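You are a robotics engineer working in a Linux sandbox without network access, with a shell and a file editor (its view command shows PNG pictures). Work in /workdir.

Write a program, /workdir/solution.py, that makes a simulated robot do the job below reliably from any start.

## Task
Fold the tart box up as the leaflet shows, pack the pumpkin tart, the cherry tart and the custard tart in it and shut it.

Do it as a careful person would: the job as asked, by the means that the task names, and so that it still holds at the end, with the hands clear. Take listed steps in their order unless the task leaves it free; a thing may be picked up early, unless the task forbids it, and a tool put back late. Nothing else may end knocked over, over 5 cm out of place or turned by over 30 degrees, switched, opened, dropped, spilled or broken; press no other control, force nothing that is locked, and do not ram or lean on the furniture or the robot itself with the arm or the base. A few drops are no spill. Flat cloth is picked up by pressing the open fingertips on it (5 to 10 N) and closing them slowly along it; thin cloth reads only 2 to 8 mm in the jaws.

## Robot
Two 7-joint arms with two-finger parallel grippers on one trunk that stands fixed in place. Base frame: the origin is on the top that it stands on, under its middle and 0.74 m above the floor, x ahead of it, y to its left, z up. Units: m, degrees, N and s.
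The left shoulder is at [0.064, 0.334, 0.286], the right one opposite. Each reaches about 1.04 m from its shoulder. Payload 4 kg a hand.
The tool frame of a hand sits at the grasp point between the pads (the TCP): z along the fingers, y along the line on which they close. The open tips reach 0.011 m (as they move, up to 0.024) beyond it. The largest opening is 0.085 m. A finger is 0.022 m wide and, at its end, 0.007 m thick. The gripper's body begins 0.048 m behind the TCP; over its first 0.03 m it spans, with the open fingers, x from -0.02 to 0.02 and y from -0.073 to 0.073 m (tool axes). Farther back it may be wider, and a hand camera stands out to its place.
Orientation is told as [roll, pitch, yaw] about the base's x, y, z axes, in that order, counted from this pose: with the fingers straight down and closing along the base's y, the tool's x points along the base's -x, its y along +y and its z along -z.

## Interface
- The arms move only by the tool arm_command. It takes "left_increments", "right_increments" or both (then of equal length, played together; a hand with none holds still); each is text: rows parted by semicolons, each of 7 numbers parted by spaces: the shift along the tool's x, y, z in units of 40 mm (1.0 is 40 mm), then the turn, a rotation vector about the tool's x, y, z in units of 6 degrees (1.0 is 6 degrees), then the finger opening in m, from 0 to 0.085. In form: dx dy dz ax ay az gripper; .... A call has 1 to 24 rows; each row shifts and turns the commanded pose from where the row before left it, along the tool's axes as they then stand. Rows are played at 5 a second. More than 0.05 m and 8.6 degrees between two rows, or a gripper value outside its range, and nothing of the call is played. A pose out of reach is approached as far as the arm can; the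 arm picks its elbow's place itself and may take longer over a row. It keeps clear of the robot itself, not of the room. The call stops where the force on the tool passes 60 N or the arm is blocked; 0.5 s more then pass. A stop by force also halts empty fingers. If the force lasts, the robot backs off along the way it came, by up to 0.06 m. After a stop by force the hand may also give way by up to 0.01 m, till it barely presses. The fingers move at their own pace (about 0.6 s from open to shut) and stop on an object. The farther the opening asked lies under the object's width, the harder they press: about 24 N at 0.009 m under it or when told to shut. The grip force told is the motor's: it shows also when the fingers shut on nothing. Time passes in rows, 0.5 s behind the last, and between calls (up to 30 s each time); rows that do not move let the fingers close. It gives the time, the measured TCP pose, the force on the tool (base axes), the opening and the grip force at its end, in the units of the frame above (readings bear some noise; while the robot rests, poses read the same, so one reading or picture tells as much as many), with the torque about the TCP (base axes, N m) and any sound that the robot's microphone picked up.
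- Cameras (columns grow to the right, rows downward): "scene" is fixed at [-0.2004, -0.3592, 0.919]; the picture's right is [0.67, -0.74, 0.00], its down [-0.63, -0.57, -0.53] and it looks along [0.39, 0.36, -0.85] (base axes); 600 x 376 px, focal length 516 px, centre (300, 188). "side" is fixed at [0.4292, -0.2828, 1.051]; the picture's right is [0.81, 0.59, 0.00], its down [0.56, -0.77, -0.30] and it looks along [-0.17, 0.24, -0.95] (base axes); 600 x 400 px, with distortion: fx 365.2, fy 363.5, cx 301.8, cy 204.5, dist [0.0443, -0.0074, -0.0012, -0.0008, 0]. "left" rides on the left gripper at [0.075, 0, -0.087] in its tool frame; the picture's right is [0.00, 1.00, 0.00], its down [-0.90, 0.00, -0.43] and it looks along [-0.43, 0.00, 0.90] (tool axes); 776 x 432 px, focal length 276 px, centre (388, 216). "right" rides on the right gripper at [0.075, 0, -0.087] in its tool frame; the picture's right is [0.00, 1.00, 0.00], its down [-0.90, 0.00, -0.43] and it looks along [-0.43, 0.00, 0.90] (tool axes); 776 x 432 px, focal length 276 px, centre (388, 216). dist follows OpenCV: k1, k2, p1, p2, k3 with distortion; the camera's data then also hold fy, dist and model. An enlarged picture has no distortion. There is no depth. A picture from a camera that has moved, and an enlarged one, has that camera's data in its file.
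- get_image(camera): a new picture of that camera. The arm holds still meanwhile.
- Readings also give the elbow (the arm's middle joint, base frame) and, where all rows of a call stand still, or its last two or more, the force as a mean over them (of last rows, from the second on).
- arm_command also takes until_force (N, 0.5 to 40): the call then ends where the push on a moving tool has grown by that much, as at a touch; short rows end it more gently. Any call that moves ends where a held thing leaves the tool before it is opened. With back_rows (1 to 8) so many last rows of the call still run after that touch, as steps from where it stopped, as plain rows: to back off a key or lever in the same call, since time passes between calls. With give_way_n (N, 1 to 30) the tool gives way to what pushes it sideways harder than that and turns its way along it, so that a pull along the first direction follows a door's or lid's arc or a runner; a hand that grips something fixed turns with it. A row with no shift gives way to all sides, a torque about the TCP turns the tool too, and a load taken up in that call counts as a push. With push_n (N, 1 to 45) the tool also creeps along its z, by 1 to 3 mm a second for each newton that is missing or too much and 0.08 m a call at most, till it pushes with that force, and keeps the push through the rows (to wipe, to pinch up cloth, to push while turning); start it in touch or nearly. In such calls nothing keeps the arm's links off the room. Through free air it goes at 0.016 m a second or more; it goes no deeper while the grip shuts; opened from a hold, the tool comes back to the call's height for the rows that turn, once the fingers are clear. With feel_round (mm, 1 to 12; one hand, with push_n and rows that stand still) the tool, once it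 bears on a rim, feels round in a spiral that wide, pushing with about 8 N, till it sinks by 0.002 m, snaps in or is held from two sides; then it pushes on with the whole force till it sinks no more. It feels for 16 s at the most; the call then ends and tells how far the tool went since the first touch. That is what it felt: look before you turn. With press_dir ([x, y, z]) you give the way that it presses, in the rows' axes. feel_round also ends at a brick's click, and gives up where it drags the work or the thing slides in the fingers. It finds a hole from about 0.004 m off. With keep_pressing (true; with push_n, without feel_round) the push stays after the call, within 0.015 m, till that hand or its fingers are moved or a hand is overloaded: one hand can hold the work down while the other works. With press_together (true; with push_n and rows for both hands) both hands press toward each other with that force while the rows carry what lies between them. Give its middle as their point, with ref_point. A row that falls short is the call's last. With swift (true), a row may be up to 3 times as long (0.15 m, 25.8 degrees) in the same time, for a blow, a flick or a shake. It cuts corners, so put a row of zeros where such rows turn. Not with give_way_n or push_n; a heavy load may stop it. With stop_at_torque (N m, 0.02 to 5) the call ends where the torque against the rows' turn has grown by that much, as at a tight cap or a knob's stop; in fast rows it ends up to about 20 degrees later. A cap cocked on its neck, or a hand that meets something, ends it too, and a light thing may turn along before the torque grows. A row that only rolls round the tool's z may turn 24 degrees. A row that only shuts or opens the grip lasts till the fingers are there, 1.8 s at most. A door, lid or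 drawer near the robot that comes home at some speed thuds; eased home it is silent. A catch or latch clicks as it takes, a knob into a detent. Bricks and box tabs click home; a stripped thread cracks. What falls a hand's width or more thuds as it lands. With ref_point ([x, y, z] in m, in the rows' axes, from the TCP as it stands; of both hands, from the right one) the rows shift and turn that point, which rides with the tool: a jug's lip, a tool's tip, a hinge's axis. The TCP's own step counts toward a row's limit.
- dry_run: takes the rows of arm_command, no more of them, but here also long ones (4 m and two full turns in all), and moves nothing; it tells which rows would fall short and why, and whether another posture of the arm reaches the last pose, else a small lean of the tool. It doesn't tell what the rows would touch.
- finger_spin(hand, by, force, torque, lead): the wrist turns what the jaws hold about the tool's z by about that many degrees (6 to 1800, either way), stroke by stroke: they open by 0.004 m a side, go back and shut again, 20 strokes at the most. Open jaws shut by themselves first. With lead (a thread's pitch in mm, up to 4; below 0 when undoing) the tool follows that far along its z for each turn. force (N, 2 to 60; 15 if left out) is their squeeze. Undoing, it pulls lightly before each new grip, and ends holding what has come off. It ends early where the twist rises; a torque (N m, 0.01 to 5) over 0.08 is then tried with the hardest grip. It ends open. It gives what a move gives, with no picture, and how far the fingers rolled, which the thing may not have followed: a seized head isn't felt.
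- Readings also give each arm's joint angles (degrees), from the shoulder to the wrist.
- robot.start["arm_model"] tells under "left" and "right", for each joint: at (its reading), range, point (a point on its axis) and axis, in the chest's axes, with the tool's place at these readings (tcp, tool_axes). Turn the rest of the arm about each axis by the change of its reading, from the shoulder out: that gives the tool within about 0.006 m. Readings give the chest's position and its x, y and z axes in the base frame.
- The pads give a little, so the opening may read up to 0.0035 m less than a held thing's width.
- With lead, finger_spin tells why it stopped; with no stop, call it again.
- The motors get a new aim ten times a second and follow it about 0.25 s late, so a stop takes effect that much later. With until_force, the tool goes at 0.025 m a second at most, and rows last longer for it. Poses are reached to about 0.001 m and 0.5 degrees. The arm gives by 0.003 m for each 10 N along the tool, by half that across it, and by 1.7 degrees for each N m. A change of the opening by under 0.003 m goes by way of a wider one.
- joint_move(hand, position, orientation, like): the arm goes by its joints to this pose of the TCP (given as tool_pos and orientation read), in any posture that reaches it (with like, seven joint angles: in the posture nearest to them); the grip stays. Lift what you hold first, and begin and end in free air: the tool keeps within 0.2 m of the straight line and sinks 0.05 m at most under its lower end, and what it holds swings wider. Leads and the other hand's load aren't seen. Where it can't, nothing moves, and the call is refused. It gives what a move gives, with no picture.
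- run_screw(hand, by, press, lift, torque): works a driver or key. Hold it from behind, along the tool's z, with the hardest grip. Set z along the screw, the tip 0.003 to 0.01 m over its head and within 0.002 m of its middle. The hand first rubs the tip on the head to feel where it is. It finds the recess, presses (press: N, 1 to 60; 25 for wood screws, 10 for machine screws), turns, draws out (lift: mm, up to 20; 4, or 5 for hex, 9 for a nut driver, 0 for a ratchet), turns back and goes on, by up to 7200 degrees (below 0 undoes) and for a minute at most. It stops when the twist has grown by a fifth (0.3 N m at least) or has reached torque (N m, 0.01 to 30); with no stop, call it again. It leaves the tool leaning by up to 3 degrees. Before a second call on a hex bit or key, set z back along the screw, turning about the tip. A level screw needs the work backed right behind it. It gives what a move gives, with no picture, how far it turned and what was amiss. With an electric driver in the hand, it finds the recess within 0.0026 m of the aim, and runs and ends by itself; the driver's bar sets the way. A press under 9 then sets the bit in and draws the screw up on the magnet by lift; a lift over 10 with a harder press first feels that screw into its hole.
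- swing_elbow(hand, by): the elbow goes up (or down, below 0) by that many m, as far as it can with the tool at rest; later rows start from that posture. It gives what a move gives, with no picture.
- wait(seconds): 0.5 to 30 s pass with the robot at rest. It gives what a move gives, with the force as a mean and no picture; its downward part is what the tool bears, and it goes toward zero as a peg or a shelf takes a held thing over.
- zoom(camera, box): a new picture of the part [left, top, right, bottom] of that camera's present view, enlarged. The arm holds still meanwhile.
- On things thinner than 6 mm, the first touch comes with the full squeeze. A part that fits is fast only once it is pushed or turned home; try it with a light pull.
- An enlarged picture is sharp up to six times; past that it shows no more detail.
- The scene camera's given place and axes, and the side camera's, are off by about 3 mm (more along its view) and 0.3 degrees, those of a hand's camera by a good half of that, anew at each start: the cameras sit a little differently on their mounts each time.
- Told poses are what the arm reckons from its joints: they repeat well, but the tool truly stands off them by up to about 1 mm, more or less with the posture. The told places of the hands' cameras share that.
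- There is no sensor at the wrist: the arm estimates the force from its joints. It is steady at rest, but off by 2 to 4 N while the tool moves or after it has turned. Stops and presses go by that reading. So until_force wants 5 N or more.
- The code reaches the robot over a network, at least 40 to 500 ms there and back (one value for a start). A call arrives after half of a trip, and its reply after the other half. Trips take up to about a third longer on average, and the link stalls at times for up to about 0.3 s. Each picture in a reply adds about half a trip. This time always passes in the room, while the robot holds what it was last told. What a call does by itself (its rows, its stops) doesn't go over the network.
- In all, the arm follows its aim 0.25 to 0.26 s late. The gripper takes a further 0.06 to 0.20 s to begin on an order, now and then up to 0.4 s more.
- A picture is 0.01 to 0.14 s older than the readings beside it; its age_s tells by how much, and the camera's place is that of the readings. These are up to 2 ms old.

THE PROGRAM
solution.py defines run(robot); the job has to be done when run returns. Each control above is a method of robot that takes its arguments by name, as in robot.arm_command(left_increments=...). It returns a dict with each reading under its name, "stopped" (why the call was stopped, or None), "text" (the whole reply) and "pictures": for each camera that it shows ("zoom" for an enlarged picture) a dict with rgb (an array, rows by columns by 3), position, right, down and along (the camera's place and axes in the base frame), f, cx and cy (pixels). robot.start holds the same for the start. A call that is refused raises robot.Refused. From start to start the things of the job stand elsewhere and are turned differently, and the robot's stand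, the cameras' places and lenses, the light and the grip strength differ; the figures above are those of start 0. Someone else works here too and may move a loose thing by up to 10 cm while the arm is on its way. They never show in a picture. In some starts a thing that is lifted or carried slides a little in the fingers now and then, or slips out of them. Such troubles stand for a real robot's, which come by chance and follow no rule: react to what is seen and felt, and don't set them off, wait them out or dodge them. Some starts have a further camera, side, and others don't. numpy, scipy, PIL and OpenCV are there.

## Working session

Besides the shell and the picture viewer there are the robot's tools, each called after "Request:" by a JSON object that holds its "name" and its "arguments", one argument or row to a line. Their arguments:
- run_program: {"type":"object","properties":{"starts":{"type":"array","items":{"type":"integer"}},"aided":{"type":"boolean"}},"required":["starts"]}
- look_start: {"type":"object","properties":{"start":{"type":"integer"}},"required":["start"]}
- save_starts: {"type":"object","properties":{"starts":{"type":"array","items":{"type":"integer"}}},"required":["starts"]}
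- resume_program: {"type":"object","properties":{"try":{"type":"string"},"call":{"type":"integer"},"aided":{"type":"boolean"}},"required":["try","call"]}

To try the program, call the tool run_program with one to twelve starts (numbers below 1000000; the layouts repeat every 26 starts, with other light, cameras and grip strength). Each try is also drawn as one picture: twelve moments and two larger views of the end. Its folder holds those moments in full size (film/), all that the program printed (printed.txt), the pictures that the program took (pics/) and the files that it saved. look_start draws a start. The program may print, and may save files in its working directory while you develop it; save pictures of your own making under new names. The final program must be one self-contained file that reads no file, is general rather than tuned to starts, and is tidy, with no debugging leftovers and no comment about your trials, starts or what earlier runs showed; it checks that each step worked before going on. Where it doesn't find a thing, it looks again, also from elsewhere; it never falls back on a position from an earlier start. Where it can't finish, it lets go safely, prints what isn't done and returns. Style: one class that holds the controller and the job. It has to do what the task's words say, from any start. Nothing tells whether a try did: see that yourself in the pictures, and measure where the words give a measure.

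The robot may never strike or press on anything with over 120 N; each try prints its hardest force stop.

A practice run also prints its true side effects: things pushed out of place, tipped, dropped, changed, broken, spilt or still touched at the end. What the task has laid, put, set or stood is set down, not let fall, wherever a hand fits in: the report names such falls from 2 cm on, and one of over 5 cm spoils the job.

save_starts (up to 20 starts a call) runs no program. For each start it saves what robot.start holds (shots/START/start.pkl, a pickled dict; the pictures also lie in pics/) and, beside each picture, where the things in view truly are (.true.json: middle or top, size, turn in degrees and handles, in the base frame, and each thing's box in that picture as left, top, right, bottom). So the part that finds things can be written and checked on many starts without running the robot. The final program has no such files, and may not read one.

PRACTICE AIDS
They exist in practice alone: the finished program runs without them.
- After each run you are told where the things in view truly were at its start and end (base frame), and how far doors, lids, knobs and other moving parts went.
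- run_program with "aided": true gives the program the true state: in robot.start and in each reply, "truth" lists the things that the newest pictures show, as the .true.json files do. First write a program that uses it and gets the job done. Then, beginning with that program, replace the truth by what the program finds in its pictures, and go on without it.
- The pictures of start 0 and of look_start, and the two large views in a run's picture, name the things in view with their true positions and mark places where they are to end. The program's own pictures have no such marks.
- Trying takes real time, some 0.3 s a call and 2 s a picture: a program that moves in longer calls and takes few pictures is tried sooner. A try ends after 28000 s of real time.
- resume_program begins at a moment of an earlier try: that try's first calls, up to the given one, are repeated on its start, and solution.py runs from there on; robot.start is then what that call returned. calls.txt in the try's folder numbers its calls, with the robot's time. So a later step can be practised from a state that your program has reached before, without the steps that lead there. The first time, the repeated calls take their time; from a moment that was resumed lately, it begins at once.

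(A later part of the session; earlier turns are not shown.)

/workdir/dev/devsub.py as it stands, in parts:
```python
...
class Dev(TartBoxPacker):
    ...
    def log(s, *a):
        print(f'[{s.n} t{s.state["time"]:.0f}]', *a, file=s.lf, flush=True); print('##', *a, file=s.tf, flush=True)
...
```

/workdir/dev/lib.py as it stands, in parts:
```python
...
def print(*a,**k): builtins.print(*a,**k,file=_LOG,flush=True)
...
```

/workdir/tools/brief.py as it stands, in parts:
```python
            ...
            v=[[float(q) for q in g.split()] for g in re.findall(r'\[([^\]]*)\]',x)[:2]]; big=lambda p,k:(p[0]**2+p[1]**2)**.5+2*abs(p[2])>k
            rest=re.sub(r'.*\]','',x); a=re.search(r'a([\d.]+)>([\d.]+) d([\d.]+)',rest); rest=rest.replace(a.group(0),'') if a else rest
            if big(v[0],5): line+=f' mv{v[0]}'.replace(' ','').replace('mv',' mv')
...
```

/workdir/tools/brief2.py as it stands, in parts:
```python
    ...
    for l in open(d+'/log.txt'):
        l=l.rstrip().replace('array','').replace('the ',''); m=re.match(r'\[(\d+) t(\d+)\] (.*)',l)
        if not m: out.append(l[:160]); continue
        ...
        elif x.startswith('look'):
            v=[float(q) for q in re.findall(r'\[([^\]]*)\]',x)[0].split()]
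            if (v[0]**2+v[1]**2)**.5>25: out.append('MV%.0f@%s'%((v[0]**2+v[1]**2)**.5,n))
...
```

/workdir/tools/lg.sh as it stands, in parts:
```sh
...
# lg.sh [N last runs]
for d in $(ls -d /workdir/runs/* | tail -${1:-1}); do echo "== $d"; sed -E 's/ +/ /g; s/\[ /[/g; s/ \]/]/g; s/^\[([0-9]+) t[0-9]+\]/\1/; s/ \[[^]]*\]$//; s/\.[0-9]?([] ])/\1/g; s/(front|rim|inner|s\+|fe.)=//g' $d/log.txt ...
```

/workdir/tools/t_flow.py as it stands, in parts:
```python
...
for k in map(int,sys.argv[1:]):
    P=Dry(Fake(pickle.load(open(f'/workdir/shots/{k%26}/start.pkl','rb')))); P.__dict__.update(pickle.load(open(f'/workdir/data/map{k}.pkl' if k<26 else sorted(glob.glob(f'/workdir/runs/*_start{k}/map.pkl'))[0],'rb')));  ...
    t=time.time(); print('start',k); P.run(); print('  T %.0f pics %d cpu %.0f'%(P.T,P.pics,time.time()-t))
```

Request:
{"name": "run_program", "arguments": {
  "starts": [59,74,76,77,55,60,53,58],
  "aided": true
}}

```text
start 59: the program ran to its end; ended at 1175 s after 637 calls; force stops 0; side effects: none; picture: runs/064_start59/film.png
truly, at the start (base frame, m): tart box middle [0.114, 0.179, 0.002], turned -132.0 degrees; pumpkin tart middle [0.299, 0.386, 0.019], turned -63.0 degrees; tart box inside top [0.116, 0.178, 0.003], turned -132.0 degrees; cherry tart middle [0.375, 0.425, 0.019], turned -63.0 degrees; custard tart middle [0.452, 0.464, 0.019], turned -63.0 degrees; tart box leaflet middle [0.461, -0.044, 0.133], turned -137.0 degrees; tart box lid flap middle [0.321, -0.004, 0.002], turned to 0.0 degrees (shut 90.0, open 0.0); tart box left lid wing middle [0.321, 0.123, 0.002], turned to 0.0 degrees (shut 90.0, open 0.0); tart box lid middle [0.256, 0.054, 0.002], turned to 0.0 degrees (shut 90.0, open 0.0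); tart box right lid wing middle [0.195, -0.019, 0.002], turned to 0.0 degrees (shut 90.0, open 0.0); tart box left back ear middle [0.256, 0.193, 0.002], turned to 0.0 degrees (shut 90.0, open 0.0); tart box back wall middle [0.187, 0.115, 0.002], turned to -0.0 degrees (shut 90.0, open 0.0); tart board middle [0.375, 0.425, 0.005], turned -63.0 degrees; tart box right back ear middle [0.117, 0.037, 0.002], turned to 0.0 degrees (shut 90.0, open 0.0); tart box left side middle [0.184, 0.258, 0.002], turned to 0.0 degrees (shut 90.0, open 0.0); tart box right side middle [0.045, 0.101, 0.002], turned to 0.0 degrees (shut 90.0, open 0.0)
truly, at the end (base frame, m): tart box middle [0.33, 0.196, 0.002], turned 108.0 degrees; pumpkin tart middle [0.299, 0.227, 0.012], turned -95.0 degrees; tart box inside top [0.329, 0.195, 0.003], turned 108.0 degrees; cherry tart middle [0.325, 0.15, 0.012], turned -56.0 degrees; custard tart middle [0.452, 0.464, 0.019], turned -63.0 degrees; tart box lid flap middle [0.208, 0.155, 0.171], turned to 100.8 degrees (shut 90.0, open 0.0); tart box left lid wing middle [0.25, 0.074, 0.107], turned to 47.0 degrees (shut 90.0, open 0.0); tart box lid middle [0.212, 0.157, 0.101], turned to 25.2 degrees (shut 90.0, open 0.0); tart box right lid wing middle [0.193, 0.245, 0.107], turned to 47.6 degrees (shut 90.0, open 0.0); tart box wall top middle [0.4, 0.219, 0.043], turned to 84.3 degrees (shut 90.0, open 0.0); tart box leaflet middle [0.465, -0.047, 0.133], turned -136.0 degrees; tart box left side middle [0.357, 0.116, 0.022], turned to 88.6 degrees (shut 90.0, open 0.0); tart box inner wall middle [0.396, 0.218, 0.023], turned to 94.6 degrees (shut 90.0, open 0.0); tart box left back ear middle [0.28, 0.115, 0.022], turned to 90.9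 degrees (shut 90.0, open 0.0); tart box front wall middle [0.403, 0.22, 0.022], turned to 89.3 degrees (shut 90.0, open 0.0); tart box back wall middle [0.244, 0.167, 0.017], turned to 48.2 degrees (shut 90.0, open 0.0)
truly, parts that move: tart box lid flap turns from 90 (shut) to 0 (open) degrees: 0 at the start, 0 to 171.2 on the way, 100.8 at the end; tart box left lid wing turns from 90 (shut) to 0 (open) degrees: 0 at the start, 0 to 94.8 on the way, 47 at the end; tart box lid turns from 90 (shut) to 0 (open) degrees: 0 at the start, -0.7 to 48.2 on the way, 25.2 at the end; tart box right lid wing turns from 90 (shut) to 0 (open) degrees: 0 at the start, 0 to 92.8 on the way, 47.6 at the end; tart box left back ear turns from 90 (shut) to 0 (open) degrees: 0 at the start, -1.9 to 160.2 on the way, 90.9 at the end; tart box back wall turns from 90 (shut) to 0 (open) degrees: -0 at the start, -0.4 to 75.8 on the way, 48.2 at the end; tart box right back ear turns from 90 (shut) to 0 (open) degrees: 0 at the start, -6.5 to 159 on the way, 90.2 at the end; tart box left side turns from 90 (shut) to 0 (open) degrees: 0 at the start, 0 to 135.3 on the way, 88.6 at the end
the pumpkin tart: the box was not found
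the pumpkin tart: the box was not found
the pumpkin tart: the box was not found
the cherry tart: the box was not found
the cherry tart: the box was not found
the cherry tart: the box was not found
the cherry tart: the box was not found
the cherry tart: the box was not found
the cherry tart: the box was not found
the cherry tart: the box was not found
the cherry tart: the box was not found
Not done: the cherry tart, the custard tart, the wings, the lid shut

start 74: the program ran to its end; ended at 1045 s after 534 calls; force stops 0; side effects: none; picture: runs/064_start74/film.png
truly, at the start (base frame, m): tart box middle [0.172, 0.139, 0.002], turned 79.0 degrees; pumpkin tart middle [0.446, -0.188, 0.019], turned 28.0 degrees; tart box inside top [0.171, 0.139, 0.003], turned 79.0 degrees; cherry tart middle [0.406, -0.112, 0.019], turned 28.0 degrees; custard tart middle [0.365, -0.036, 0.019], turned 28.0 degrees; tart board middle [0.406, -0.112, 0.005], turned 28.0 degrees; tart box inner wall middle [0.314, 0.11, 0.002], turned to 0.0 degrees (shut 90.0, open 0.0); tart box right front ear middle [0.29, 0.222, 0.002], turned to -0.0 degrees (shut 90.0, open 0.0); tart box wall top middle [0.291, 0.115, 0.002], turned to -0.0 degrees (shut 90.0, open 0.0); tart box front wall middle [0.268, 0.12, 0.002], turned to -0.0 degrees (shut 90.0, open 0.0); tart box right side middle [0.193, 0.241, 0.002], turned to 0.0 degrees (shut 90.0, open 0.0); tart box left front ear middle [0.249, 0.017, 0.002], turned to -0.0 degrees (shut 90.0, open 0.0)
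truly, at the end (base frame, m): tart box middle [0.289, 0.108, 0.002], turned -151.0 degrees; pumpkin tart middle [0.26, 0.072, 0.012], turned -43.0 degrees; tart box inside top [0.29, 0.107, 0.003], turned -151.0 degrees; cherry tart middle [0.334, 0.114, 0.012], turned -43.0 degrees; custard tart middle [0.277, 0.131, 0.012], turned -34.0 degrees; tart board middle [0.406, -0.112, 0.005], turned 28.0 degrees; tart box lid middle [0.291, 0.104, 0.039], turned to 92.0 degrees (shut 90.0, open 0.0); tart box wall top middle [0.254, 0.173, 0.043], turned to 83.7 degrees (shut 90.0, open 0.0); tart box left lid wing middle [0.361, 0.145, 0.024], turned to 87.2 degrees (shut 90.0, open 0.0); tart box left side middle [0.363, 0.149, 0.022], turned to 89.3 degrees (shut 90.0, open 0.0); tart box left back ear middle [0.378, 0.073, 0.022], turned to 89.8 degrees (shut 90.0, open 0.0); tart box back wall middle [0.326, 0.041, 0.022], turned to 90.4 degrees (shut 90.0, open 0.0); tart box inner wall middle [0.256, 0.17, 0.023], turned to 95.2 degrees (shut 90.0, open 0.0); tart box lid flap middle [0.259, 0.164, 0.021], turned to 101.1 degrees (shut 90.0, open 0.0); tart box left front ear middle [0.305, 0.201, 0.022], turned to 89.5 degrees (shut 90.0, open 0.0); tart box front wall middle [0.252, 0.176, 0.022], turned to 89.3 degrees (shut 90.0, open 0.0)
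truly, parts that move: tart box inner wall turns from 90 (shut) to 0 (open) degrees: 0 at the start, 0 to 108.6 on the way, 95.2 at the end; tart box right front ear turns from 90 (shut) to 0 (open) degrees: -0 at the start, -1.6 to 155.7 on the way, 89.5 at the end; tart box wall top turns from 90 (shut) to 0 (open) degrees: -0 at the start, -0 to 97.9 on the way, 83.7 at the end; tart box front wall turns from 90 (shut) to 0 (open) degrees: -0 at the start, -0.1 to 90.8 on the way, 89.3 at the end; tart box right side turns from 90 (shut) to 0 (open) degrees: 0 at the start, 0 to 135.1 on the way, 89.4 at the end; tart box left front ear turns from 90 (shut) to 0 (open) degrees: -0 at the start, -6.4 to 155.4 on the way, 89.5 at the end; tart box left side turns from 90 (shut) to 0 (open) degrees: 0 at the start, -0.1 to 137.4 on the way, 89.3 at the end; tart box back wall turns from 90 (shut) to 0 (open) degrees: -0 at the start, -0.4 to 90.6 on the way, 90.4 at the end

start 76: the program ran to its end; ended at 906 s after 525 calls; force stops 0; side effects: none; picture: runs/064_start76/film.png
truly, at the start (base frame, m): tart box middle [0.153, 0.198, 0.002], turned -146.0 degrees; pumpkin tart middle [0.438, 0.472, 0.019], turned 156.0 degrees; tart box inside top [0.154, 0.196, 0.003], turned -146.0 degrees; cherry tart middle [0.403, 0.393, 0.019], turned 156.0 degrees; custard tart middle [0.367, 0.315, 0.019], turned 156.0 degrees; tart box leaflet middle [0.463, -0.077, 0.133], turned -129.0 degrees; tart box lid flap middle [0.307, -0.032, 0.002], turned to 0.0 degrees (shut 90.0, open 0.0); tart box left lid wing middle [0.339, 0.091, 0.002], turned to 0.0 degrees (shut 90.0, open 0.0); tart box lid middle [0.258, 0.041, 0.002], turned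 to 0.0 degrees (shut 90.0, open 0.0); tart box left back ear middle [0.293, 0.176, 0.002], turned to 0.0 degrees (shut 90.0, open 0.0); tart box right lid wing middle [0.181, -0.015, 0.002], turned to 0.0 degrees (shut 90.0, open 0.0); tart box back wall middle [0.207, 0.117, 0.002], turned to -0.0 degrees (shut 90.0, open 0.0); tart box right back ear middle [0.12, 0.059, 0.002], turned to 0.0 degrees (shut 90.0, open 0.0); tart board middle [0.403, 0.393, 0.005], turned 156.0 degrees; tart box left side middle [0.24, 0.256, 0.002], turned to 0.0 degrees (shut 90.0, open 0.0); tart box right side middle [0.066, 0.139, 0.002], turned to 0.0 degrees (shut 90.0, open 0.0)
truly, at the end (base frame, m): tart box middle [0.205, 0.054, 0.002], turned 34.0 degrees; pumpkin tart middle [0.227, 0.097, 0.012], turned -171.0 degrees; tart box inside top [0.204, 0.056, 0.003], turned 34.0 degrees; cherry tart middle [0.156, 0.051, 0.012], turned 150.0 degrees; custard tart middle [0.295, 0.094, 0.026], turned 130.0 degrees; tart board middle [0.403, 0.393, 0.005], turned 156.0 degrees; tart box right lid wing middle [0.215, 0.202, 0.106], turned to 44.7 degrees (shut 90.0, open 0.0); tart box right back ear middle [0.215, 0.148, 0.022], turned to 92.3 degrees (shut 90.0, open 0.0); tart box right side middle [0.274, 0.101, 0.022], turned to 90.0 degrees (shut 90.0, open 0.0); tart box lid flap middle [0.131, 0.164, 0.17], turned to 99.3 degrees (shut 90.0, open 0.0); tart box lid middle [0.134, 0.159, 0.1], turned to 25.4 degrees (shut 90.0, open 0.0); tart box back wall middle [0.154, 0.13, 0.017], turned to 46.9 degrees (shut 90.0, open 0.0); tart box right front ear middle [0.294, 0.026, 0.022], turned to 89.5 degrees (shut 90.0, open 0.0); tart box wall top middle [0.246,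 -0.007, 0.043], turned to 83.3 degrees (shut 90.0, open 0.0); tart box inner wall middle [0.244, -0.003, 0.023], turned to 95.6 degrees (shut 90.0, open 0.0); tart box front wall middle [0.248, -0.009, 0.022], turned to 89.3 degrees (shut 90.0, open 0.0)
truly, parts that move: tart box lid flap turns from 90 (shut) to 0 (open) degrees: 0 at the start, 0 to 171.5 on the way, 99.3 at the end; tart box left lid wing turns from 90 (shut) to 0 (open) degrees: 0 at the start, 0 to 98.1 on the way, 48.9 at the end; tart box lid turns from 90 (shut) to 0 (open) degrees: 0 at the start, -0.6 to 49.4 on the way, 25.4 at the end; tart box left back ear turns from 90 (shut) to 0 (open) degrees: 0 at the start, -1.3 to 158.6 on the way, 90.5 at the end; tart box right lid wing turns from 90 (shut) to 0 (open) degrees: 0 at the start, 0 to 90.5 on the way, 44.7 at the end; tart box back wall turns from 90 (shut) to 0 (open) degrees: -0 at the start, -0.4 to 82.6 on the way, 46.9 at the end; tart box right back ear turns from 90 (shut) to 0 (open) degrees: 0 at the start, -1.2 to 163.1 on the way, 92.3 at the end; tart box left side turns from 90 (shut) to 0 (open) degrees: 0 at the start, 0 to 134.9 on the way, 89.5 at the end
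the custard tart: a place was out of reach
the custard tart: the custard tart was not found
the custard tart: the custard tart was not found
the custard tart: the custard tart was not found
the custard tart: the custard tart was not found
the custard tart: the custard tart was not found
the custard tart: the hands found no clear path

start 77: the program ran to its end; ended at 736 s after 371 calls; force stops 0; side effects: none; picture: runs/064_start77/film.png
truly, at the start (base frame, m): tart box middle [0.209, 0.102, 0.002], turned -34.0 degrees; pumpkin tart middle [0.232, -0.26, 0.019], turned -124.0 degrees; tart box inside top [0.21, 0.103, 0.003], turned -34.0 degrees; cherry tart middle [0.303, -0.308, 0.019], turned -124.0 degrees; custard tart middle [0.374, -0.356, 0.019], turned -124.0 degrees; tart board middle [0.303, -0.308, 0.005], turned -124.0 degrees; tart box right back ear middle [0.35, 0.123, 0.002], turned to 0.0 degrees (shut 90.0, open 0.0); tart box right side middle [0.296, 0.043, 0.002], turned to 0.0 degrees (shut 90.0, open 0.0); tart box right lid wing middle [0.396, 0.207, 0.002], turned to 0.0 degrees (shut 90.0, open 0.0); tart box right front ear middle [0.24, -0.039, 0.002], turned to -0.0 degrees (shut 90.0, open 0.0)
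truly, at the end (base frame, m): tart box middle [0.342, -0.003, 0.002], turned 67.0 degrees; pumpkin tart middle [0.339, 0.043, 0.012], turned -117.0 degrees; tart box inside top [0.34, -0.003, 0.003], turned 67.0 degrees; cherry tart middle [0.307, -0.032, 0.012], turned -118.0 degrees; custard tart middle [0.365, -0.013, 0.012], turned 172.0 degrees; tart board middle [0.303, -0.308, 0.005], turned -124.0 degrees; tart box left side middle [0.309, -0.081, 0.022], turned to 89.2 degrees (shut 90.0, open 0.0); tart box left lid wing middle [0.308, -0.076, 0.025], turned to 87.2 degrees (shut 90.0, open 0.0); tart box left front ear middle [0.386, -0.086, 0.022], turned to 89.5 degrees (shut 90.0, open 0.0); tart box wall top middle [0.41, -0.032, 0.043], turned to 80.3 degrees (shut 90.0, open 0.0); tart box lid middle [0.338, -0.002, 0.041], turned to 91.1 degrees (shut 90.0, open 0.0); tart box inner wall middle [0.406, -0.031, 0.024], turned to 98.5 degrees (shut 90.0, open 0.0); tart box lid flap middle [0.401, -0.029, 0.023], turned to 97.8 degrees (shut 90.0, open 0.0); tart box front wall middle [0.413, -0.034, 0.022], turned to 89.4 degrees (shut 90.0, open 0.0); tart box left back ear middle [0.252, -0.031, 0.022], turned to 93.5 degrees (shut 90.0, open 0.0); tart box right front ear middle [0.433, 0.021, 0.022], turned to 89.5 degrees (shut 90.0, open 0.0)
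truly, parts that move: tart box right back ear turns from 90 (shut) to 0 (open) degrees: 0 at the start, -4.5 to 161.5 on the way, 92.3 at the end; tart box right side turns from 90 (shut) to 0 (open) degrees: 0 at the start, 0 to 136.5 on the way, 89.2 at the end; tart box right lid wing turns from 90 (shut) to 0 (open) degrees: 0 at the start, 0 to 99.2 on the way, 87.2 at the end; tart box right front ear turns from 90 (shut) to 0 (open) degrees: -0 at the start, -4.5 to 154.7 on the way, 89.5 at the end; tart box back wall turns from 90 (shut) to 0 (open) degrees: -0 at the start, -0.4 to 82.7 on the way, 44.9 at the end; tart box lid turns from 90 (shut) to 0 (open) degrees: 0 at the start, -0.5 to 91.1 on the way, 91.1 at the end; tart box lid flap turns from 90 (shut) to 0 (open) degrees: 0 at the start, 0 to 172 on the way, 97.8 at the end; tart box left back ear turns from 90 (shut) to 0 (open) degrees: 0 at the start, -2.3 to 164.1 on the way, 93.5 at the end
the left side wall: a place was out of reach

start 55: the program ran to its end; ended at 841 s after 380 calls; force stops 0; side effects: tart box inner is still touched; picture: runs/064_start55/film.png
truly, at the start (base frame, m): tart box middle [0.151, 0.157, 0.002], turned 126.0 degrees; pumpkin tart middle [0.247, -0.151, 0.019], turned -180.0 degrees; tart box inside top [0.15, 0.156, 0.003], turned 126.0 degrees; cherry tart middle [0.247, -0.237, 0.019], turned -180.0 degrees; custard tart middle [0.248, -0.323, 0.019], turned -180.0 degrees; tart board middle [0.247, -0.237, 0.005], turned -180.0 degrees; tart box left front ear middle [0.293, 0.131, 0.002], turned to -0.0 degrees (shut 90.0, open 0.0)
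truly, at the end (base frame, m): tart box middle [0.371, -0.157, 0.211], turned -90.0 degrees; pumpkin tart middle [0.247, -0.151, 0.019], turned -180.0 degrees; tart box inside top [0.373, -0.157, 0.211], turned -90.0 degrees; cherry tart middle [0.247, -0.237, 0.019], turned -180.0 degrees; custard tart middle [0.248, -0.323, 0.019], turned -180.0 degrees; tart box inner wall middle [0.325, -0.148, 0.342], turned to -7.2 degrees (shut 90.0, open 0.0); tart box wall top middle [0.325, -0.15, 0.319], turned to 11.6 degrees (shut 90.0, open 0.0); tart box front wall middle [0.326, -0.151, 0.295], turned to 30.1 degrees (shut 90.0, open 0.0); tart box right front ear middle [0.349, -0.214, 0.29], turned to 88.7 degrees (shut 90.0, open 0.0); tart box left front ear middle [0.349, -0.09, 0.282], turned to 88.2 degrees (shut 90.0, open 0.0); tart box right side middle [0.388, -0.243, 0.228], turned to 80.2 degrees (shut 90.0, open 0.0); tart box left side middle [0.388, -0.069, 0.218], turned to 81.3 degrees (shut 90.0, open 0.0); tart box right back ear middle [0.432, -0.224, 0.169], turned to 90.3 degrees (shut 90.0, open 0.0); tart box left back ear middle [0.432, -0.096, 0.162], turned to 92.8 degrees (shut 90.0, open 0.0); tart box back wall middle [0.426, -0.162, 0.131], turned to 0.1 degrees (shut 90.0, open 0.0); tart box lid middle [0.479, -0.167, 0.056], turned to 0.5 degrees (shut 90.0, open 0.0)
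truly, parts that move: tart box left front ear turns from 90 (shut) to 0 (open) degrees: -0 at the start, -6.3 to 153.6 on the way, 88.2 at the end; tart box inner wall turns from 90 (shut) to 0 (open) degrees: 0 at the start, -14.2 to 30.6 on the way, -7.2 at the end; tart box wall top turns from 90 (shut) to 0 (open) degrees: 0 at the start, 0 to 97.9 on the way, 11.6 at the end; tart box front wall turns from 90 (shut) to 0 (open) degrees: -0 at the start, -0.2 to 91 on the way, 30.1 at the end; tart box left side turns from 90 (shut) to 0 (open) degrees: 0 at the start, 0 to 137.4 on the way, 81.3 at the end; tart box right front ear turns from 90 (shut) to 0 (open) degrees: -0 at the start, -1.8 to 155.1 on the way, 88.7 at the end; tart box left back ear turns from 90 (shut) to 0 (open) degrees: 0 at the start, -6.3 to 163.1 on the way, 92.8 at the end; tart box right side turns from 90 (shut) to 0 (open) degrees: 0 at the start, 0 to 135.2 on the way, 80.2 at the end
the front wall: the box was not found
the front wall: the box was not found
the front wall: the box was not found
the front wall: the box was not found
the front wall: the box was not found
the front wall: the box was not found
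the front wall: the box was not found
the front wall: the box was not found
Not done: the front wall, the right wing, the left wing, the flap, the back wall, the lid, the pumpkin tart, the cherry tart, the custard tart, the wings, the lid shut

start 60: the program ran to its end; ended at 906 s after 466 calls; force stops 0; side effects: none; picture: runs/064_start60/film.png
truly, at the start (base frame, m): tart box middle [0.186, -0.139, 0.002], turned 154.0 degrees; pumpkin tart middle [0.188, 0.093, 0.019], turned -3.0 degrees; tart box inside top [0.185, -0.14, 0.003], turned 154.0 degrees; cherry tart middle [0.193, 0.179, 0.019], turned -3.0 degrees; custard tart middle [0.197, 0.265, 0.019], turned -3.0 degrees; tart box leaflet middle [0.552, -0.243, 0.133], turned -80.0 degrees; tart box left front ear middle [0.323, -0.095, 0.002], turned to -0.0 degrees (shut 90.0, open 0.0); tart box left side middle [0.28, -0.184, 0.002], turned to 0.0 degrees (shut 90.0, open 0.0); tart box inner wall middle [0.248, -0.009, 0.002], turned to 0.0 degrees (shut 90.0, open 0.0); tart box wall top middle [0.238, -0.03, 0.002], turned to -0.0 degrees (shut 90.0, open 0.0); tart board middle [0.193, 0.179, 0.005], turned -3.0 degrees; tart box front wall middle [0.228, -0.051, 0.002], turned to -0.0 degrees (shut 90.0, open 0.0)
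truly, at the end (base frame, m): tart box middle [0.206, -0.077, 0.002], turned -2.0 degrees; pumpkin tart middle [0.249, -0.059, 0.012], turned -5.0 degrees; tart box inside top [0.206, -0.075, 0.003], turned -2.0 degrees; cherry tart middle [0.166, -0.055, 0.012], turned -5.0 degrees; custard tart middle [0.206, -0.104, 0.012], turned -34.0 degrees; tart box wall top middle [0.204, -0.15, 0.043], turned to 82.0 degrees (shut 90.0, open 0.0); tart box lid middle [0.207, -0.072, 0.041], turned to 90.7 degrees (shut 90.0, open 0.0); tart box lid flap middle [0.204, -0.14, 0.024], turned to 101.2 degrees (shut 90.0, open 0.0); tart box inner wall middle [0.204, -0.147, 0.023], turned to 96.9 degrees (shut 90.0, open 0.0); tart box front wall middle [0.204, -0.154, 0.022], turned to 89.3 degrees (shut 90.0, open 0.0); tart box right front ear middle [0.262, -0.152, 0.022], turned to 89.5 degrees (shut 90.0, open 0.0); tart box left front ear middle [0.145, -0.148, 0.022], turned to 89.5 degrees (shut 90.0, open 0.0); tart box right lid wing middle [0.287, -0.078, 0.025], turned to 87.1 degrees (shut 90.0, open 0.0); tart box left lid wing middle [0.126, -0.072, 0.025], turned to 87.1 degrees (shut 90.0, open 0.0); tart box right side middle [0.291, -0.08, 0.022], turned to 89.1 degrees (shut 90.0, open 0.0); tart box left side middle [0.122, -0.074, 0.022], turned to 89.1 degrees (shut 90.0, open 0.0)
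truly, parts that move: tart box left front ear turns from 90 (shut) to 0 (open) degrees: -0 at the start, -6.9 to 154.4 on the way, 89.5 at the end; tart box left side turns from 90 (shut) to 0 (open) degrees: 0 at the start, 0 to 137.6 on the way, 89.1 at the end; tart box inner wall turns from 90 (shut) to 0 (open) degrees: 0 at the start, 0 to 108.6 on the way, 96.9 at the end; tart box wall top turns from 90 (shut) to 0 (open) degrees: -0 at the start, -0 to 97.1 on the way, 82 at the end; tart box front wall turns from 90 (shut) to 0 (open) degrees: -0 at the start, -0.2 to 91 on the way, 89.3 at the end; tart box left back ear turns from 90 (shut) to 0 (open) degrees: 0 at the start, -6.9 to 156.8 on the way, 90.1 at the end; tart box back wall turns from 90 (shut) to 0 (open) degrees: -0 at the start, -0.3 to 71.3 on the way, 45.3 at the end; tart box left lid wing turns from 90 (shut) to 0 (open) degrees: 0 at the start, 0 to 94.5 on the way, 87.1 at the end
the wings: stopped in row 2 (left hand): the arm was blocked (upper arm on something outside); the commanded pose is now the measured one

start 53: the program ran to its end; ended at 1027 s after 530 calls; force stops 0; side effects: none; picture: runs/064_start53/film.png
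truly, at the start (base frame, m): tart box middle [0.124, 0.177, 0.002], turned -169.0 degrees; pumpkin tart middle [0.252, 0.385, 0.019], turned -4.0 degrees; tart box inside top [0.125, 0.176, 0.003], turned -169.0 degrees; cherry tart middle [0.258, 0.471, 0.019], turned -4.0 degrees; custard tart middle [0.265, 0.556, 0.019], turned -4.0 degrees; tart box leaflet middle [0.57, 0.052, 0.133], turned -103.0 degrees; tart box left lid wing middle [0.253, 0.006, 0.002], turned to 0.0 degrees (shut 90.0, open 0.0); tart box left back ear middle [0.245, 0.102, 0.002], turned to 0.0 degrees (shut 90.0, open 0.0); tart board middle [0.258, 0.471, 0.005], turned -4.0 degrees; tart box left side middle [0.227, 0.197, 0.002], turned to 0.0 degrees (shut 90.0, open 0.0); tart box lid middle [0.159, -0.009, 0.002], turned to 0.0 degrees (shut 90.0, open 0.0); tart box back wall middle [0.142, 0.082, 0.002], turned to -0.0 degrees (shut 90.0, open 0.0); tart box lid flap middle [0.175, -0.095, 0.002], turned to 0.0 degrees (shut 90.0, open 0.0); tart box left front ear middle [0.209, 0.294, 0.002], turned to -0.0 degrees (shut 90.0, open 0.0)
truly, at the end (base frame, m): tart box middle [0.213, 0.024, 0.002], turned 173.0 degrees; pumpkin tart middle [0.169, 0.009, 0.012], turned 68.0 degrees; tart box inside top [0.213, 0.022, 0.003], turned 173.0 degrees; cherry tart middle [0.251, 0.001, 0.012], turned 69.0 degrees; tart box wall top middle [0.222, 0.097, 0.043], turned to 80.8 degrees (shut 90.0, open 0.0); tart box lid middle [0.213, 0.02, 0.041], turned to 90.6 degrees (shut 90.0, open 0.0); tart box lid flap middle [0.221, 0.087, 0.024], turned to 102.5 degrees (shut 90.0, open 0.0); tart box inner wall middle [0.222, 0.093, 0.023], turned to 98.0 degrees (shut 90.0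, open 0.0); tart box front wall middle [0.223, 0.1, 0.022], turned to 89.3 degrees (shut 90.0, open 0.0); tart box right front ear middle [0.164, 0.104, 0.022], turned to 89.5 degrees (shut 90.0, open 0.0); tart box left front ear middle [0.28, 0.09, 0.022], turned to 89.5 degrees (shut 90.0, open 0.0); tart box right lid wing middle [0.133, 0.032, 0.026], turned to 87.1 degrees (shut 90.0, open 0.0); tart box left lid wing middle [0.293, 0.012, 0.026], turned to 87.1 degrees (shut 90.0, open 0.0); tart box right side middle [0.13, 0.034, 0.022], turned to 89.1 degrees (shut 90.0, open 0.0); tart box left side middle [0.297, 0.014, 0.022], turned to 89.1 degrees (shut 90.0, open 0.0); tart box back wall middle [0.204, -0.052, 0.022], turned to 90.6 degrees (shut 90.0, open 0.0)
truly, parts that move: tart box left lid wing turns from 90 (shut) to 0 (open) degrees: 0 at the start, 0 to 99 on the way, 87.1 at the end; tart box left back ear turns from 90 (shut) to 0 (open) degrees: 0 at the start, -4.4 to 160.3 on the way, 91.5 at the end; tart box left side turns from 90 (shut) to 0 (open) degrees: 0 at the start, 0 to 136.5 on the way, 89.1 at the end; tart box lid turns from 90 (shut) to 0 (open) degrees: 0 at the start, -0.8 to 90.6 on the way, 90.6 at the end; tart box back wall turns from 90 (shut) to 0 (open) degrees: -0 at the start, -0.3 to 90.6 on the way, 90.6 at the end; tart box lid flap turns from 90 (shut) to 0 (open) degrees: 0 at the start, 0 to 172 on the way, 102.5 at the end; tart box left front ear turns from 90 (shut) to 0 (open) degrees: -0 at the start, -4.4 to 153.7 on the way, 89.5 at the end; tart box front wall turns from 90 (shut) to 0 (open) degrees: -0 at the start, -0.3 to 91 on the way, 89.3 at the end
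the wings: the box is not where it was
the wings: the box was not found

start 58: the program ran to its end; ended at 745 s after 431 calls; force stops 0; side effects: none; picture: runs/064_start58/film.png
truly, at the start (base frame, m): tart box middle [0.185, 0.147, 0.002], turned 48.0 degrees; pumpkin tart middle [0.232, -0.176, 0.019], turned 76.0 degrees; tart box inside top [0.184, 0.148, 0.003], turned 48.0 degrees; cherry tart middle [0.148, -0.155, 0.019], turned 76.0 degrees; custard tart middle [0.065, -0.134, 0.019], turned 76.0 degrees; tart box right front ear middle [0.328, 0.157, 0.002], turned to -0.0 degrees (shut 90.0, open 0.0); tart box right side middle [0.256, 0.224, 0.002], turned to 0.0 degrees (shut 90.0, open 0.0); tart box inner wall middle [0.292, 0.049, 0.002], turned to 0.0 degrees (shut 90.0, open 0.0); tart box wall top middle [0.274, 0.065, 0.002], turned to -0.0 degrees (shut 90.0, open 0.0); tart box front wall middle [0.257, 0.081, 0.002], turned to -0.0 degrees (shut 90.0, open 0.0); tart box right back ear middle [0.184, 0.289, 0.002], turned to 0.0 degrees (shut 90.0, open 0.0)
truly, at the end (base frame, m): tart box middle [0.307, 0.034, 0.002], turned 7.0 degrees; pumpkin tart middle [0.346, 0.058, 0.012], turned 83.0 degrees; tart box inside top [0.307, 0.036, 0.003], turned 7.0 degrees; cherry tart middle [0.263, 0.049, 0.012], turned 83.0 degrees; custard tart middle [0.31, 0.008, 0.012], turned 74.0 degrees; tart box wall top middle [0.316, -0.039, 0.043], turned to 82.9 degrees (shut 90.0, open 0.0); tart box lid middle [0.307, 0.039, 0.04], turned to 91.2 degrees (shut 90.0, open 0.0); tart box front wall middle [0.317, -0.042, 0.022], turned to 89.3 degrees (shut 90.0, open 0.0); tart box left front ear middle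 [0.258, -0.046, 0.022], turned to 89.5 degrees (shut 90.0, open 0.0); tart box inner wall middle [0.316, -0.035, 0.023], turned to 96.0 degrees (shut 90.0, open 0.0); tart board middle [0.148, -0.155, 0.005], turned 76.0 degrees; tart box lid flap middle [0.315, -0.028, 0.023], turned to 102.4 degrees (shut 90.0, open 0.0); tart box right lid wing middle [0.387, 0.046, 0.025], turned to 87.2 degrees (shut 90.0, open 0.0); tart box right front ear middle [0.375, -0.031, 0.022], turned to 89.5 degrees (shut 90.0, open 0.0); tart box right side middle [0.391, 0.045, 0.022], turned to 89.1 degrees (shut 90.0, open 0.0); tart box right back ear middle [0.359, 0.114, 0.022], turned to 89.9 degrees (shut 90.0, open 0.0)
truly, parts that move: tart box right front ear turns from 90 (shut) to 0 (open) degrees: -0 at the start, -10.4 to 157.5 on the way, 89.5 at the end; tart box right side turns from 90 (shut) to 0 (open) degrees: 0 at the start, 0 to 139.3 on the way, 89.1 at the end; tart box inner wall turns from 90 (shut) to 0 (open) degrees: 0 at the start, 0 to 108.4 on the way, 96 at the end; tart box wall top turns from 90 (shut) to 0 (open) degrees: -0 at the start, -0 to 98.3 on the way, 82.9 at the end; tart box front wall turns from 90 (shut) to 0 (open) degrees: -0 at the start, -0.2 to 90.9 on the way, 89.3 at the end; tart box right back ear turns from 90 (shut) to 0 (open) degrees: 0 at the start, -10.4 to 159.1 on the way, 89.9 at the end; tart box left front ear turns from 90 (shut) to 0 (open) degrees: -0 at the start, -6.2 to 151.7 on the way, 89.5 at the end; tart box back wall turns from 90 (shut) to 0 (open) degrees: -0 at the start, -0.4 to 65.4 on the way, 45 at the end
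```

```bash
cd /workdir; cat > tools/brief3.py <<'E'
# brief3.py RUNGLOB: events and notable vision results only
import sys,glob,re
for d in sorted(sum((glob.glob('/workdir/runs/'+a+'*') for a in sys.argv[1:]),[])):
    out=[]; step=''; uns=0
    def add(x):
        global step
        out.append(step+x); step=''
    for l in open(d+'/log.txt'):
        l=l.rstrip().replace('array','').replace('the ',''); m=re.match(r'\[(\d+) t(\d+)\] (.*)',l)
        if not m: out.append(l[:160]); continue
        n,t,x=m.groups(); x=re.sub(r'\s+',' ',x).replace('[ ','[').replace(' ]',']').strip()
        if x.startswith('STEP'): step='|'+n+':'+''.join(w[:2] for w in x[5:].split())+' '
        elif x.startswith('look'):
            v=[[float(q) for q in g.split()] for g in re.findall(r'\[([^\]]*)\]',x)]; mag=lambda p:(p[0]**2+p[1]**2)**.5+2*abs(p[2]); a=float(re.search(r' a([\d.]+) ',x).group(1)); o=''
            if mag(v[0])>20: o+='MV%.0f'%mag(v[0])
            if len(v)>1 and mag(v[1])>4: o+='ERR%.0f'%mag(v[1])
            if a<.55: o+=f'a{a}'
            fe=[f for f in x.split(']')[-1].split(' a')[0].split() if '=' in f and abs(float(f.split('=')[1]))>10]
            if fe and 'UNSURE' not in x: o+=','.join(fe[:3])
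            uns+='UNSURE' in x
            if o: add(o+'@'+n)
        elif x.startswith('FAILED'): add('FAILED@'+n)
        elif x.startswith('END'): out.append(f'END t{t} uns{uns} '+x[x.index('real'):])
        elif x.startswith(('TROU','REFU','CRASH','gave','UNWI')): add(x[:80].replace('TROUBLE','T:')+'@'+n)
        elif x.startswith('heard') and 'click' not in x: add(x[6:40]+'@'+n)
    print('==',d.split('/')[-1],' '.join(out)[:1500])
E
python tools/brief3.py 064
```

```text
== 064_start53 |18:risiwa MV55@33 |110:lebaea a0.53@121 |148:rifrea fe+=11@179 |179:frwa fe+=13@186 fe+=13@191 fe+=11@209 |230:lewi fe+=11@233 fe+=11@238 |298:bawa a0.54@302 flap=19@308 flap=16@321 |321:li flap=16@324 a0.51@333 a0.51@336 a0.51@339 |339:puta a0.45@347 a0.39@355 a0.42@360 a0.44@362 a0.54@392 a0.47@394 a0.49@400 a0.54@412 |429:cuta a0.43@445 a0.46@450 a0.48@453 a0.51@465 |465:wi a0.39@469 T: box is not where it was glance@469 a0.48@472 a0.43@474 a0.42@478 a0.5@490 a0.52@492 a0.5@495 a0.51@498 |498:wi a0.46@507 UNWIND right [52. 29. -53.] [90. 20. 6.]@512 MV28ERR19a0.51@514 MV28ERR14a0.49@517 MV28@519 END t1027 uns32 real 2094 elbow -0.4421
== 064_start55 |13:risiwa MV27@27 |188:frwa ERR29a0.18@217 MV561ERR419a0.16@220 MV561ERR419a0.18@225 MV385ERR388a0.23@237 T: box was not found look<achieved@237 MV385ERR389a0.26@239 MV387ERR390a0.33@241 MV387ERR390a0.29@245 MV758ERR755a0.23@257 MV758ERR756a0.27@259 MV758ERR757a0.33@261 MV758ERR757a0.29@265 MV385ERR388a0.23@277 MV385ERR389a0.27@279 MV385ERR389a0.33@281 MV385ERR389a0.29@285 MV757ERR754a0.23@297 MV758ERR756a0.26@299 MV757ERR756a0.33@301 MV758ERR756a0.29@305 MV387ERR390a0.22@317 MV387ERR373a0.28@319 MV387ERR391a0.33@321 MV387ERR391a0.29@325 MV918ERR918a0.12@337 MV918ERR920a0.45@339 MV918ERR921a0.23@343 MV918ERR922a0.19@347 MV387ERR389a0.23@359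 MV387ERR404a0.21@361 MV387ERR390a0.25@365 MV387ERR390a0.29@368 MV758ERR754a0.23@380 END t839 uns33 real 1932 elbow -0.42
== 064_start58 |210:lewi FAILED@242 |256:fl FAILED@282 |282:fl flap=-33@287 flap=-33@292 |299:bawa fe-=-11@307 UNWIND left [66. -9. 50.] [3. -4. -5.]@319 |321:li fe-=-13@350 |377:chta UNWIND right [70. -6. 48.] [30. -3. 12.]@391 fe-=-12@393 |393:cuta fe-=-11@406 |406:wi fe-=-11@412 MV27ERR12fe-=-11@418 |418:lish ERR13a0.5@421 END t745 uns4 real 1651 elbow -0.4131
== 064_start59 |15:risiwa MV23@30 |195:frwa UNWIND left [65. 17. 61.] [34. 12. 20.]@238 |349:li a0.4@352 a0.49@361 a0.51@363 a0.52@367 |367:puta a0.44@383 a0.4@386 a0.44@389 a0.48@401 T: box was not found look<achieved@401 a0.53@403 a0.46@407 a0.47@410 a0.49@422 a0.51@424 a0.44@428 a0.46@431 a0.48@443 |457:chta a0.41@470 a0.5@474 a0.46@477 a0.45@489 T: box was not found look<achieved@489 UNWIND left [70. -5. 49.] [33. -2. 15.]@490 a0.5@492 a0.44@496 a0.46@499 a0.46@511 a0.51@513 a0.43@517 a0.45@520 a0.46@532 a0.5@534 a0.42@538 a0.45@541 a0.45@553 a0.48@555 a0.43@559 a0.45@562 a0.46@574 a0.52@576 a0.44@580 a0.45@583 a0.47@595 a0.52@597 a0.44@601 a0.46@604 a0.47@616 a0.51@618 a0.44@622 a0.46@625 a0.46@637 END t1174 uns48 real 2593 elbow -0.404
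== 064_start60 |120:lefrea s-=-11@152 |152:rifrea s-=-11@156 |413:wi T: stopped in row 2 (left hand): arm was blocked (upper arm on something ou@422 |430:wi MV29@453 END t905 uns1 real 1943 elbow -0.42
== 064_start74 |165:frwa REFUSED joint_move it found no way there; nothing moved@206 UNWIND left [132. 27. 80.] [132. 27. 80.]@206 |288:bawa UNWIND right [69. -5. 46.] [8. -2. -12.]@298 |398:wi MV27ERR6@420 |420:lish ERR7@425 UNWIND right [73. -5. 50.] [22. -2. 2.]@432 ERR9@434 ERR6@437 FAILED@437 |437:lish ERR7@441 ERR8@449 ERR5@452 FAILED@452 |452:lish ERR4@460 ERR5@468 FAILED@468 |468:lish ERR4@471 ERR4@479 FAILED@479 |479:lish ERR5@485 ERR5@493 ERR6@495 FAILED@495 |495:lish ERR6@498 ERR6@506 ERR6@508 FAILED@508 |508:lish ERR7@511 ERR7@519 ERR7@521 FAILED@521 |521:lish ERR7@524 ERR7@532 ERR7@534 FAILED@534 gave up@534 END t1045 uns8 real 2045 elbow -0.362
== 064_start76 |377:cuta T: a place was out of reach move<carry<set_tart<pack@389 UNWIND left [165. -46. 68.] [46. 4. -1.]@394 |396:cuta T: custard tart was not found look_for_tart<take_tart<pack@416 UNWIND right [72. -6. 50.] [31. -3. 13.]@417 |419:cuta T: custard tart was not found look_for_tart<take_tart<pack@437 |439:cuta T: custard tart was not found look_for_tart<take_tart<pack@461 UNWIND left [-149. -7. -143.] [4. 5. 2.]@462 |464:cuta T: custard tart was not found look_for_tart<take_tart<pack@485 UNWIND right [77. -7. 53.] [30. -3. 12.]@486 |488:cuta T: custard tart was not found look_for_tart<take_tart<pack@510 UNWIND right [89. -9. 62.] [32. -3. 14.]@511 |513:cuta T: hands found no clear path travel<survey<look_for_tart<take_tart@519 |523:cuta T: hands found no clear path travel<survey<look_for_tart<take_tart@525 gave up@525 END t906 uns0 real 2036 elbow -0.4331
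== 064_start77 |35:lesiwa T: a place was out of reach move<lift_hands<look<achieved@70 |345:wi MV27ERR11@355 |355:lish ERR10@360 ERR10@371 END t735 uns3 real 1648 elbow -0.382
```

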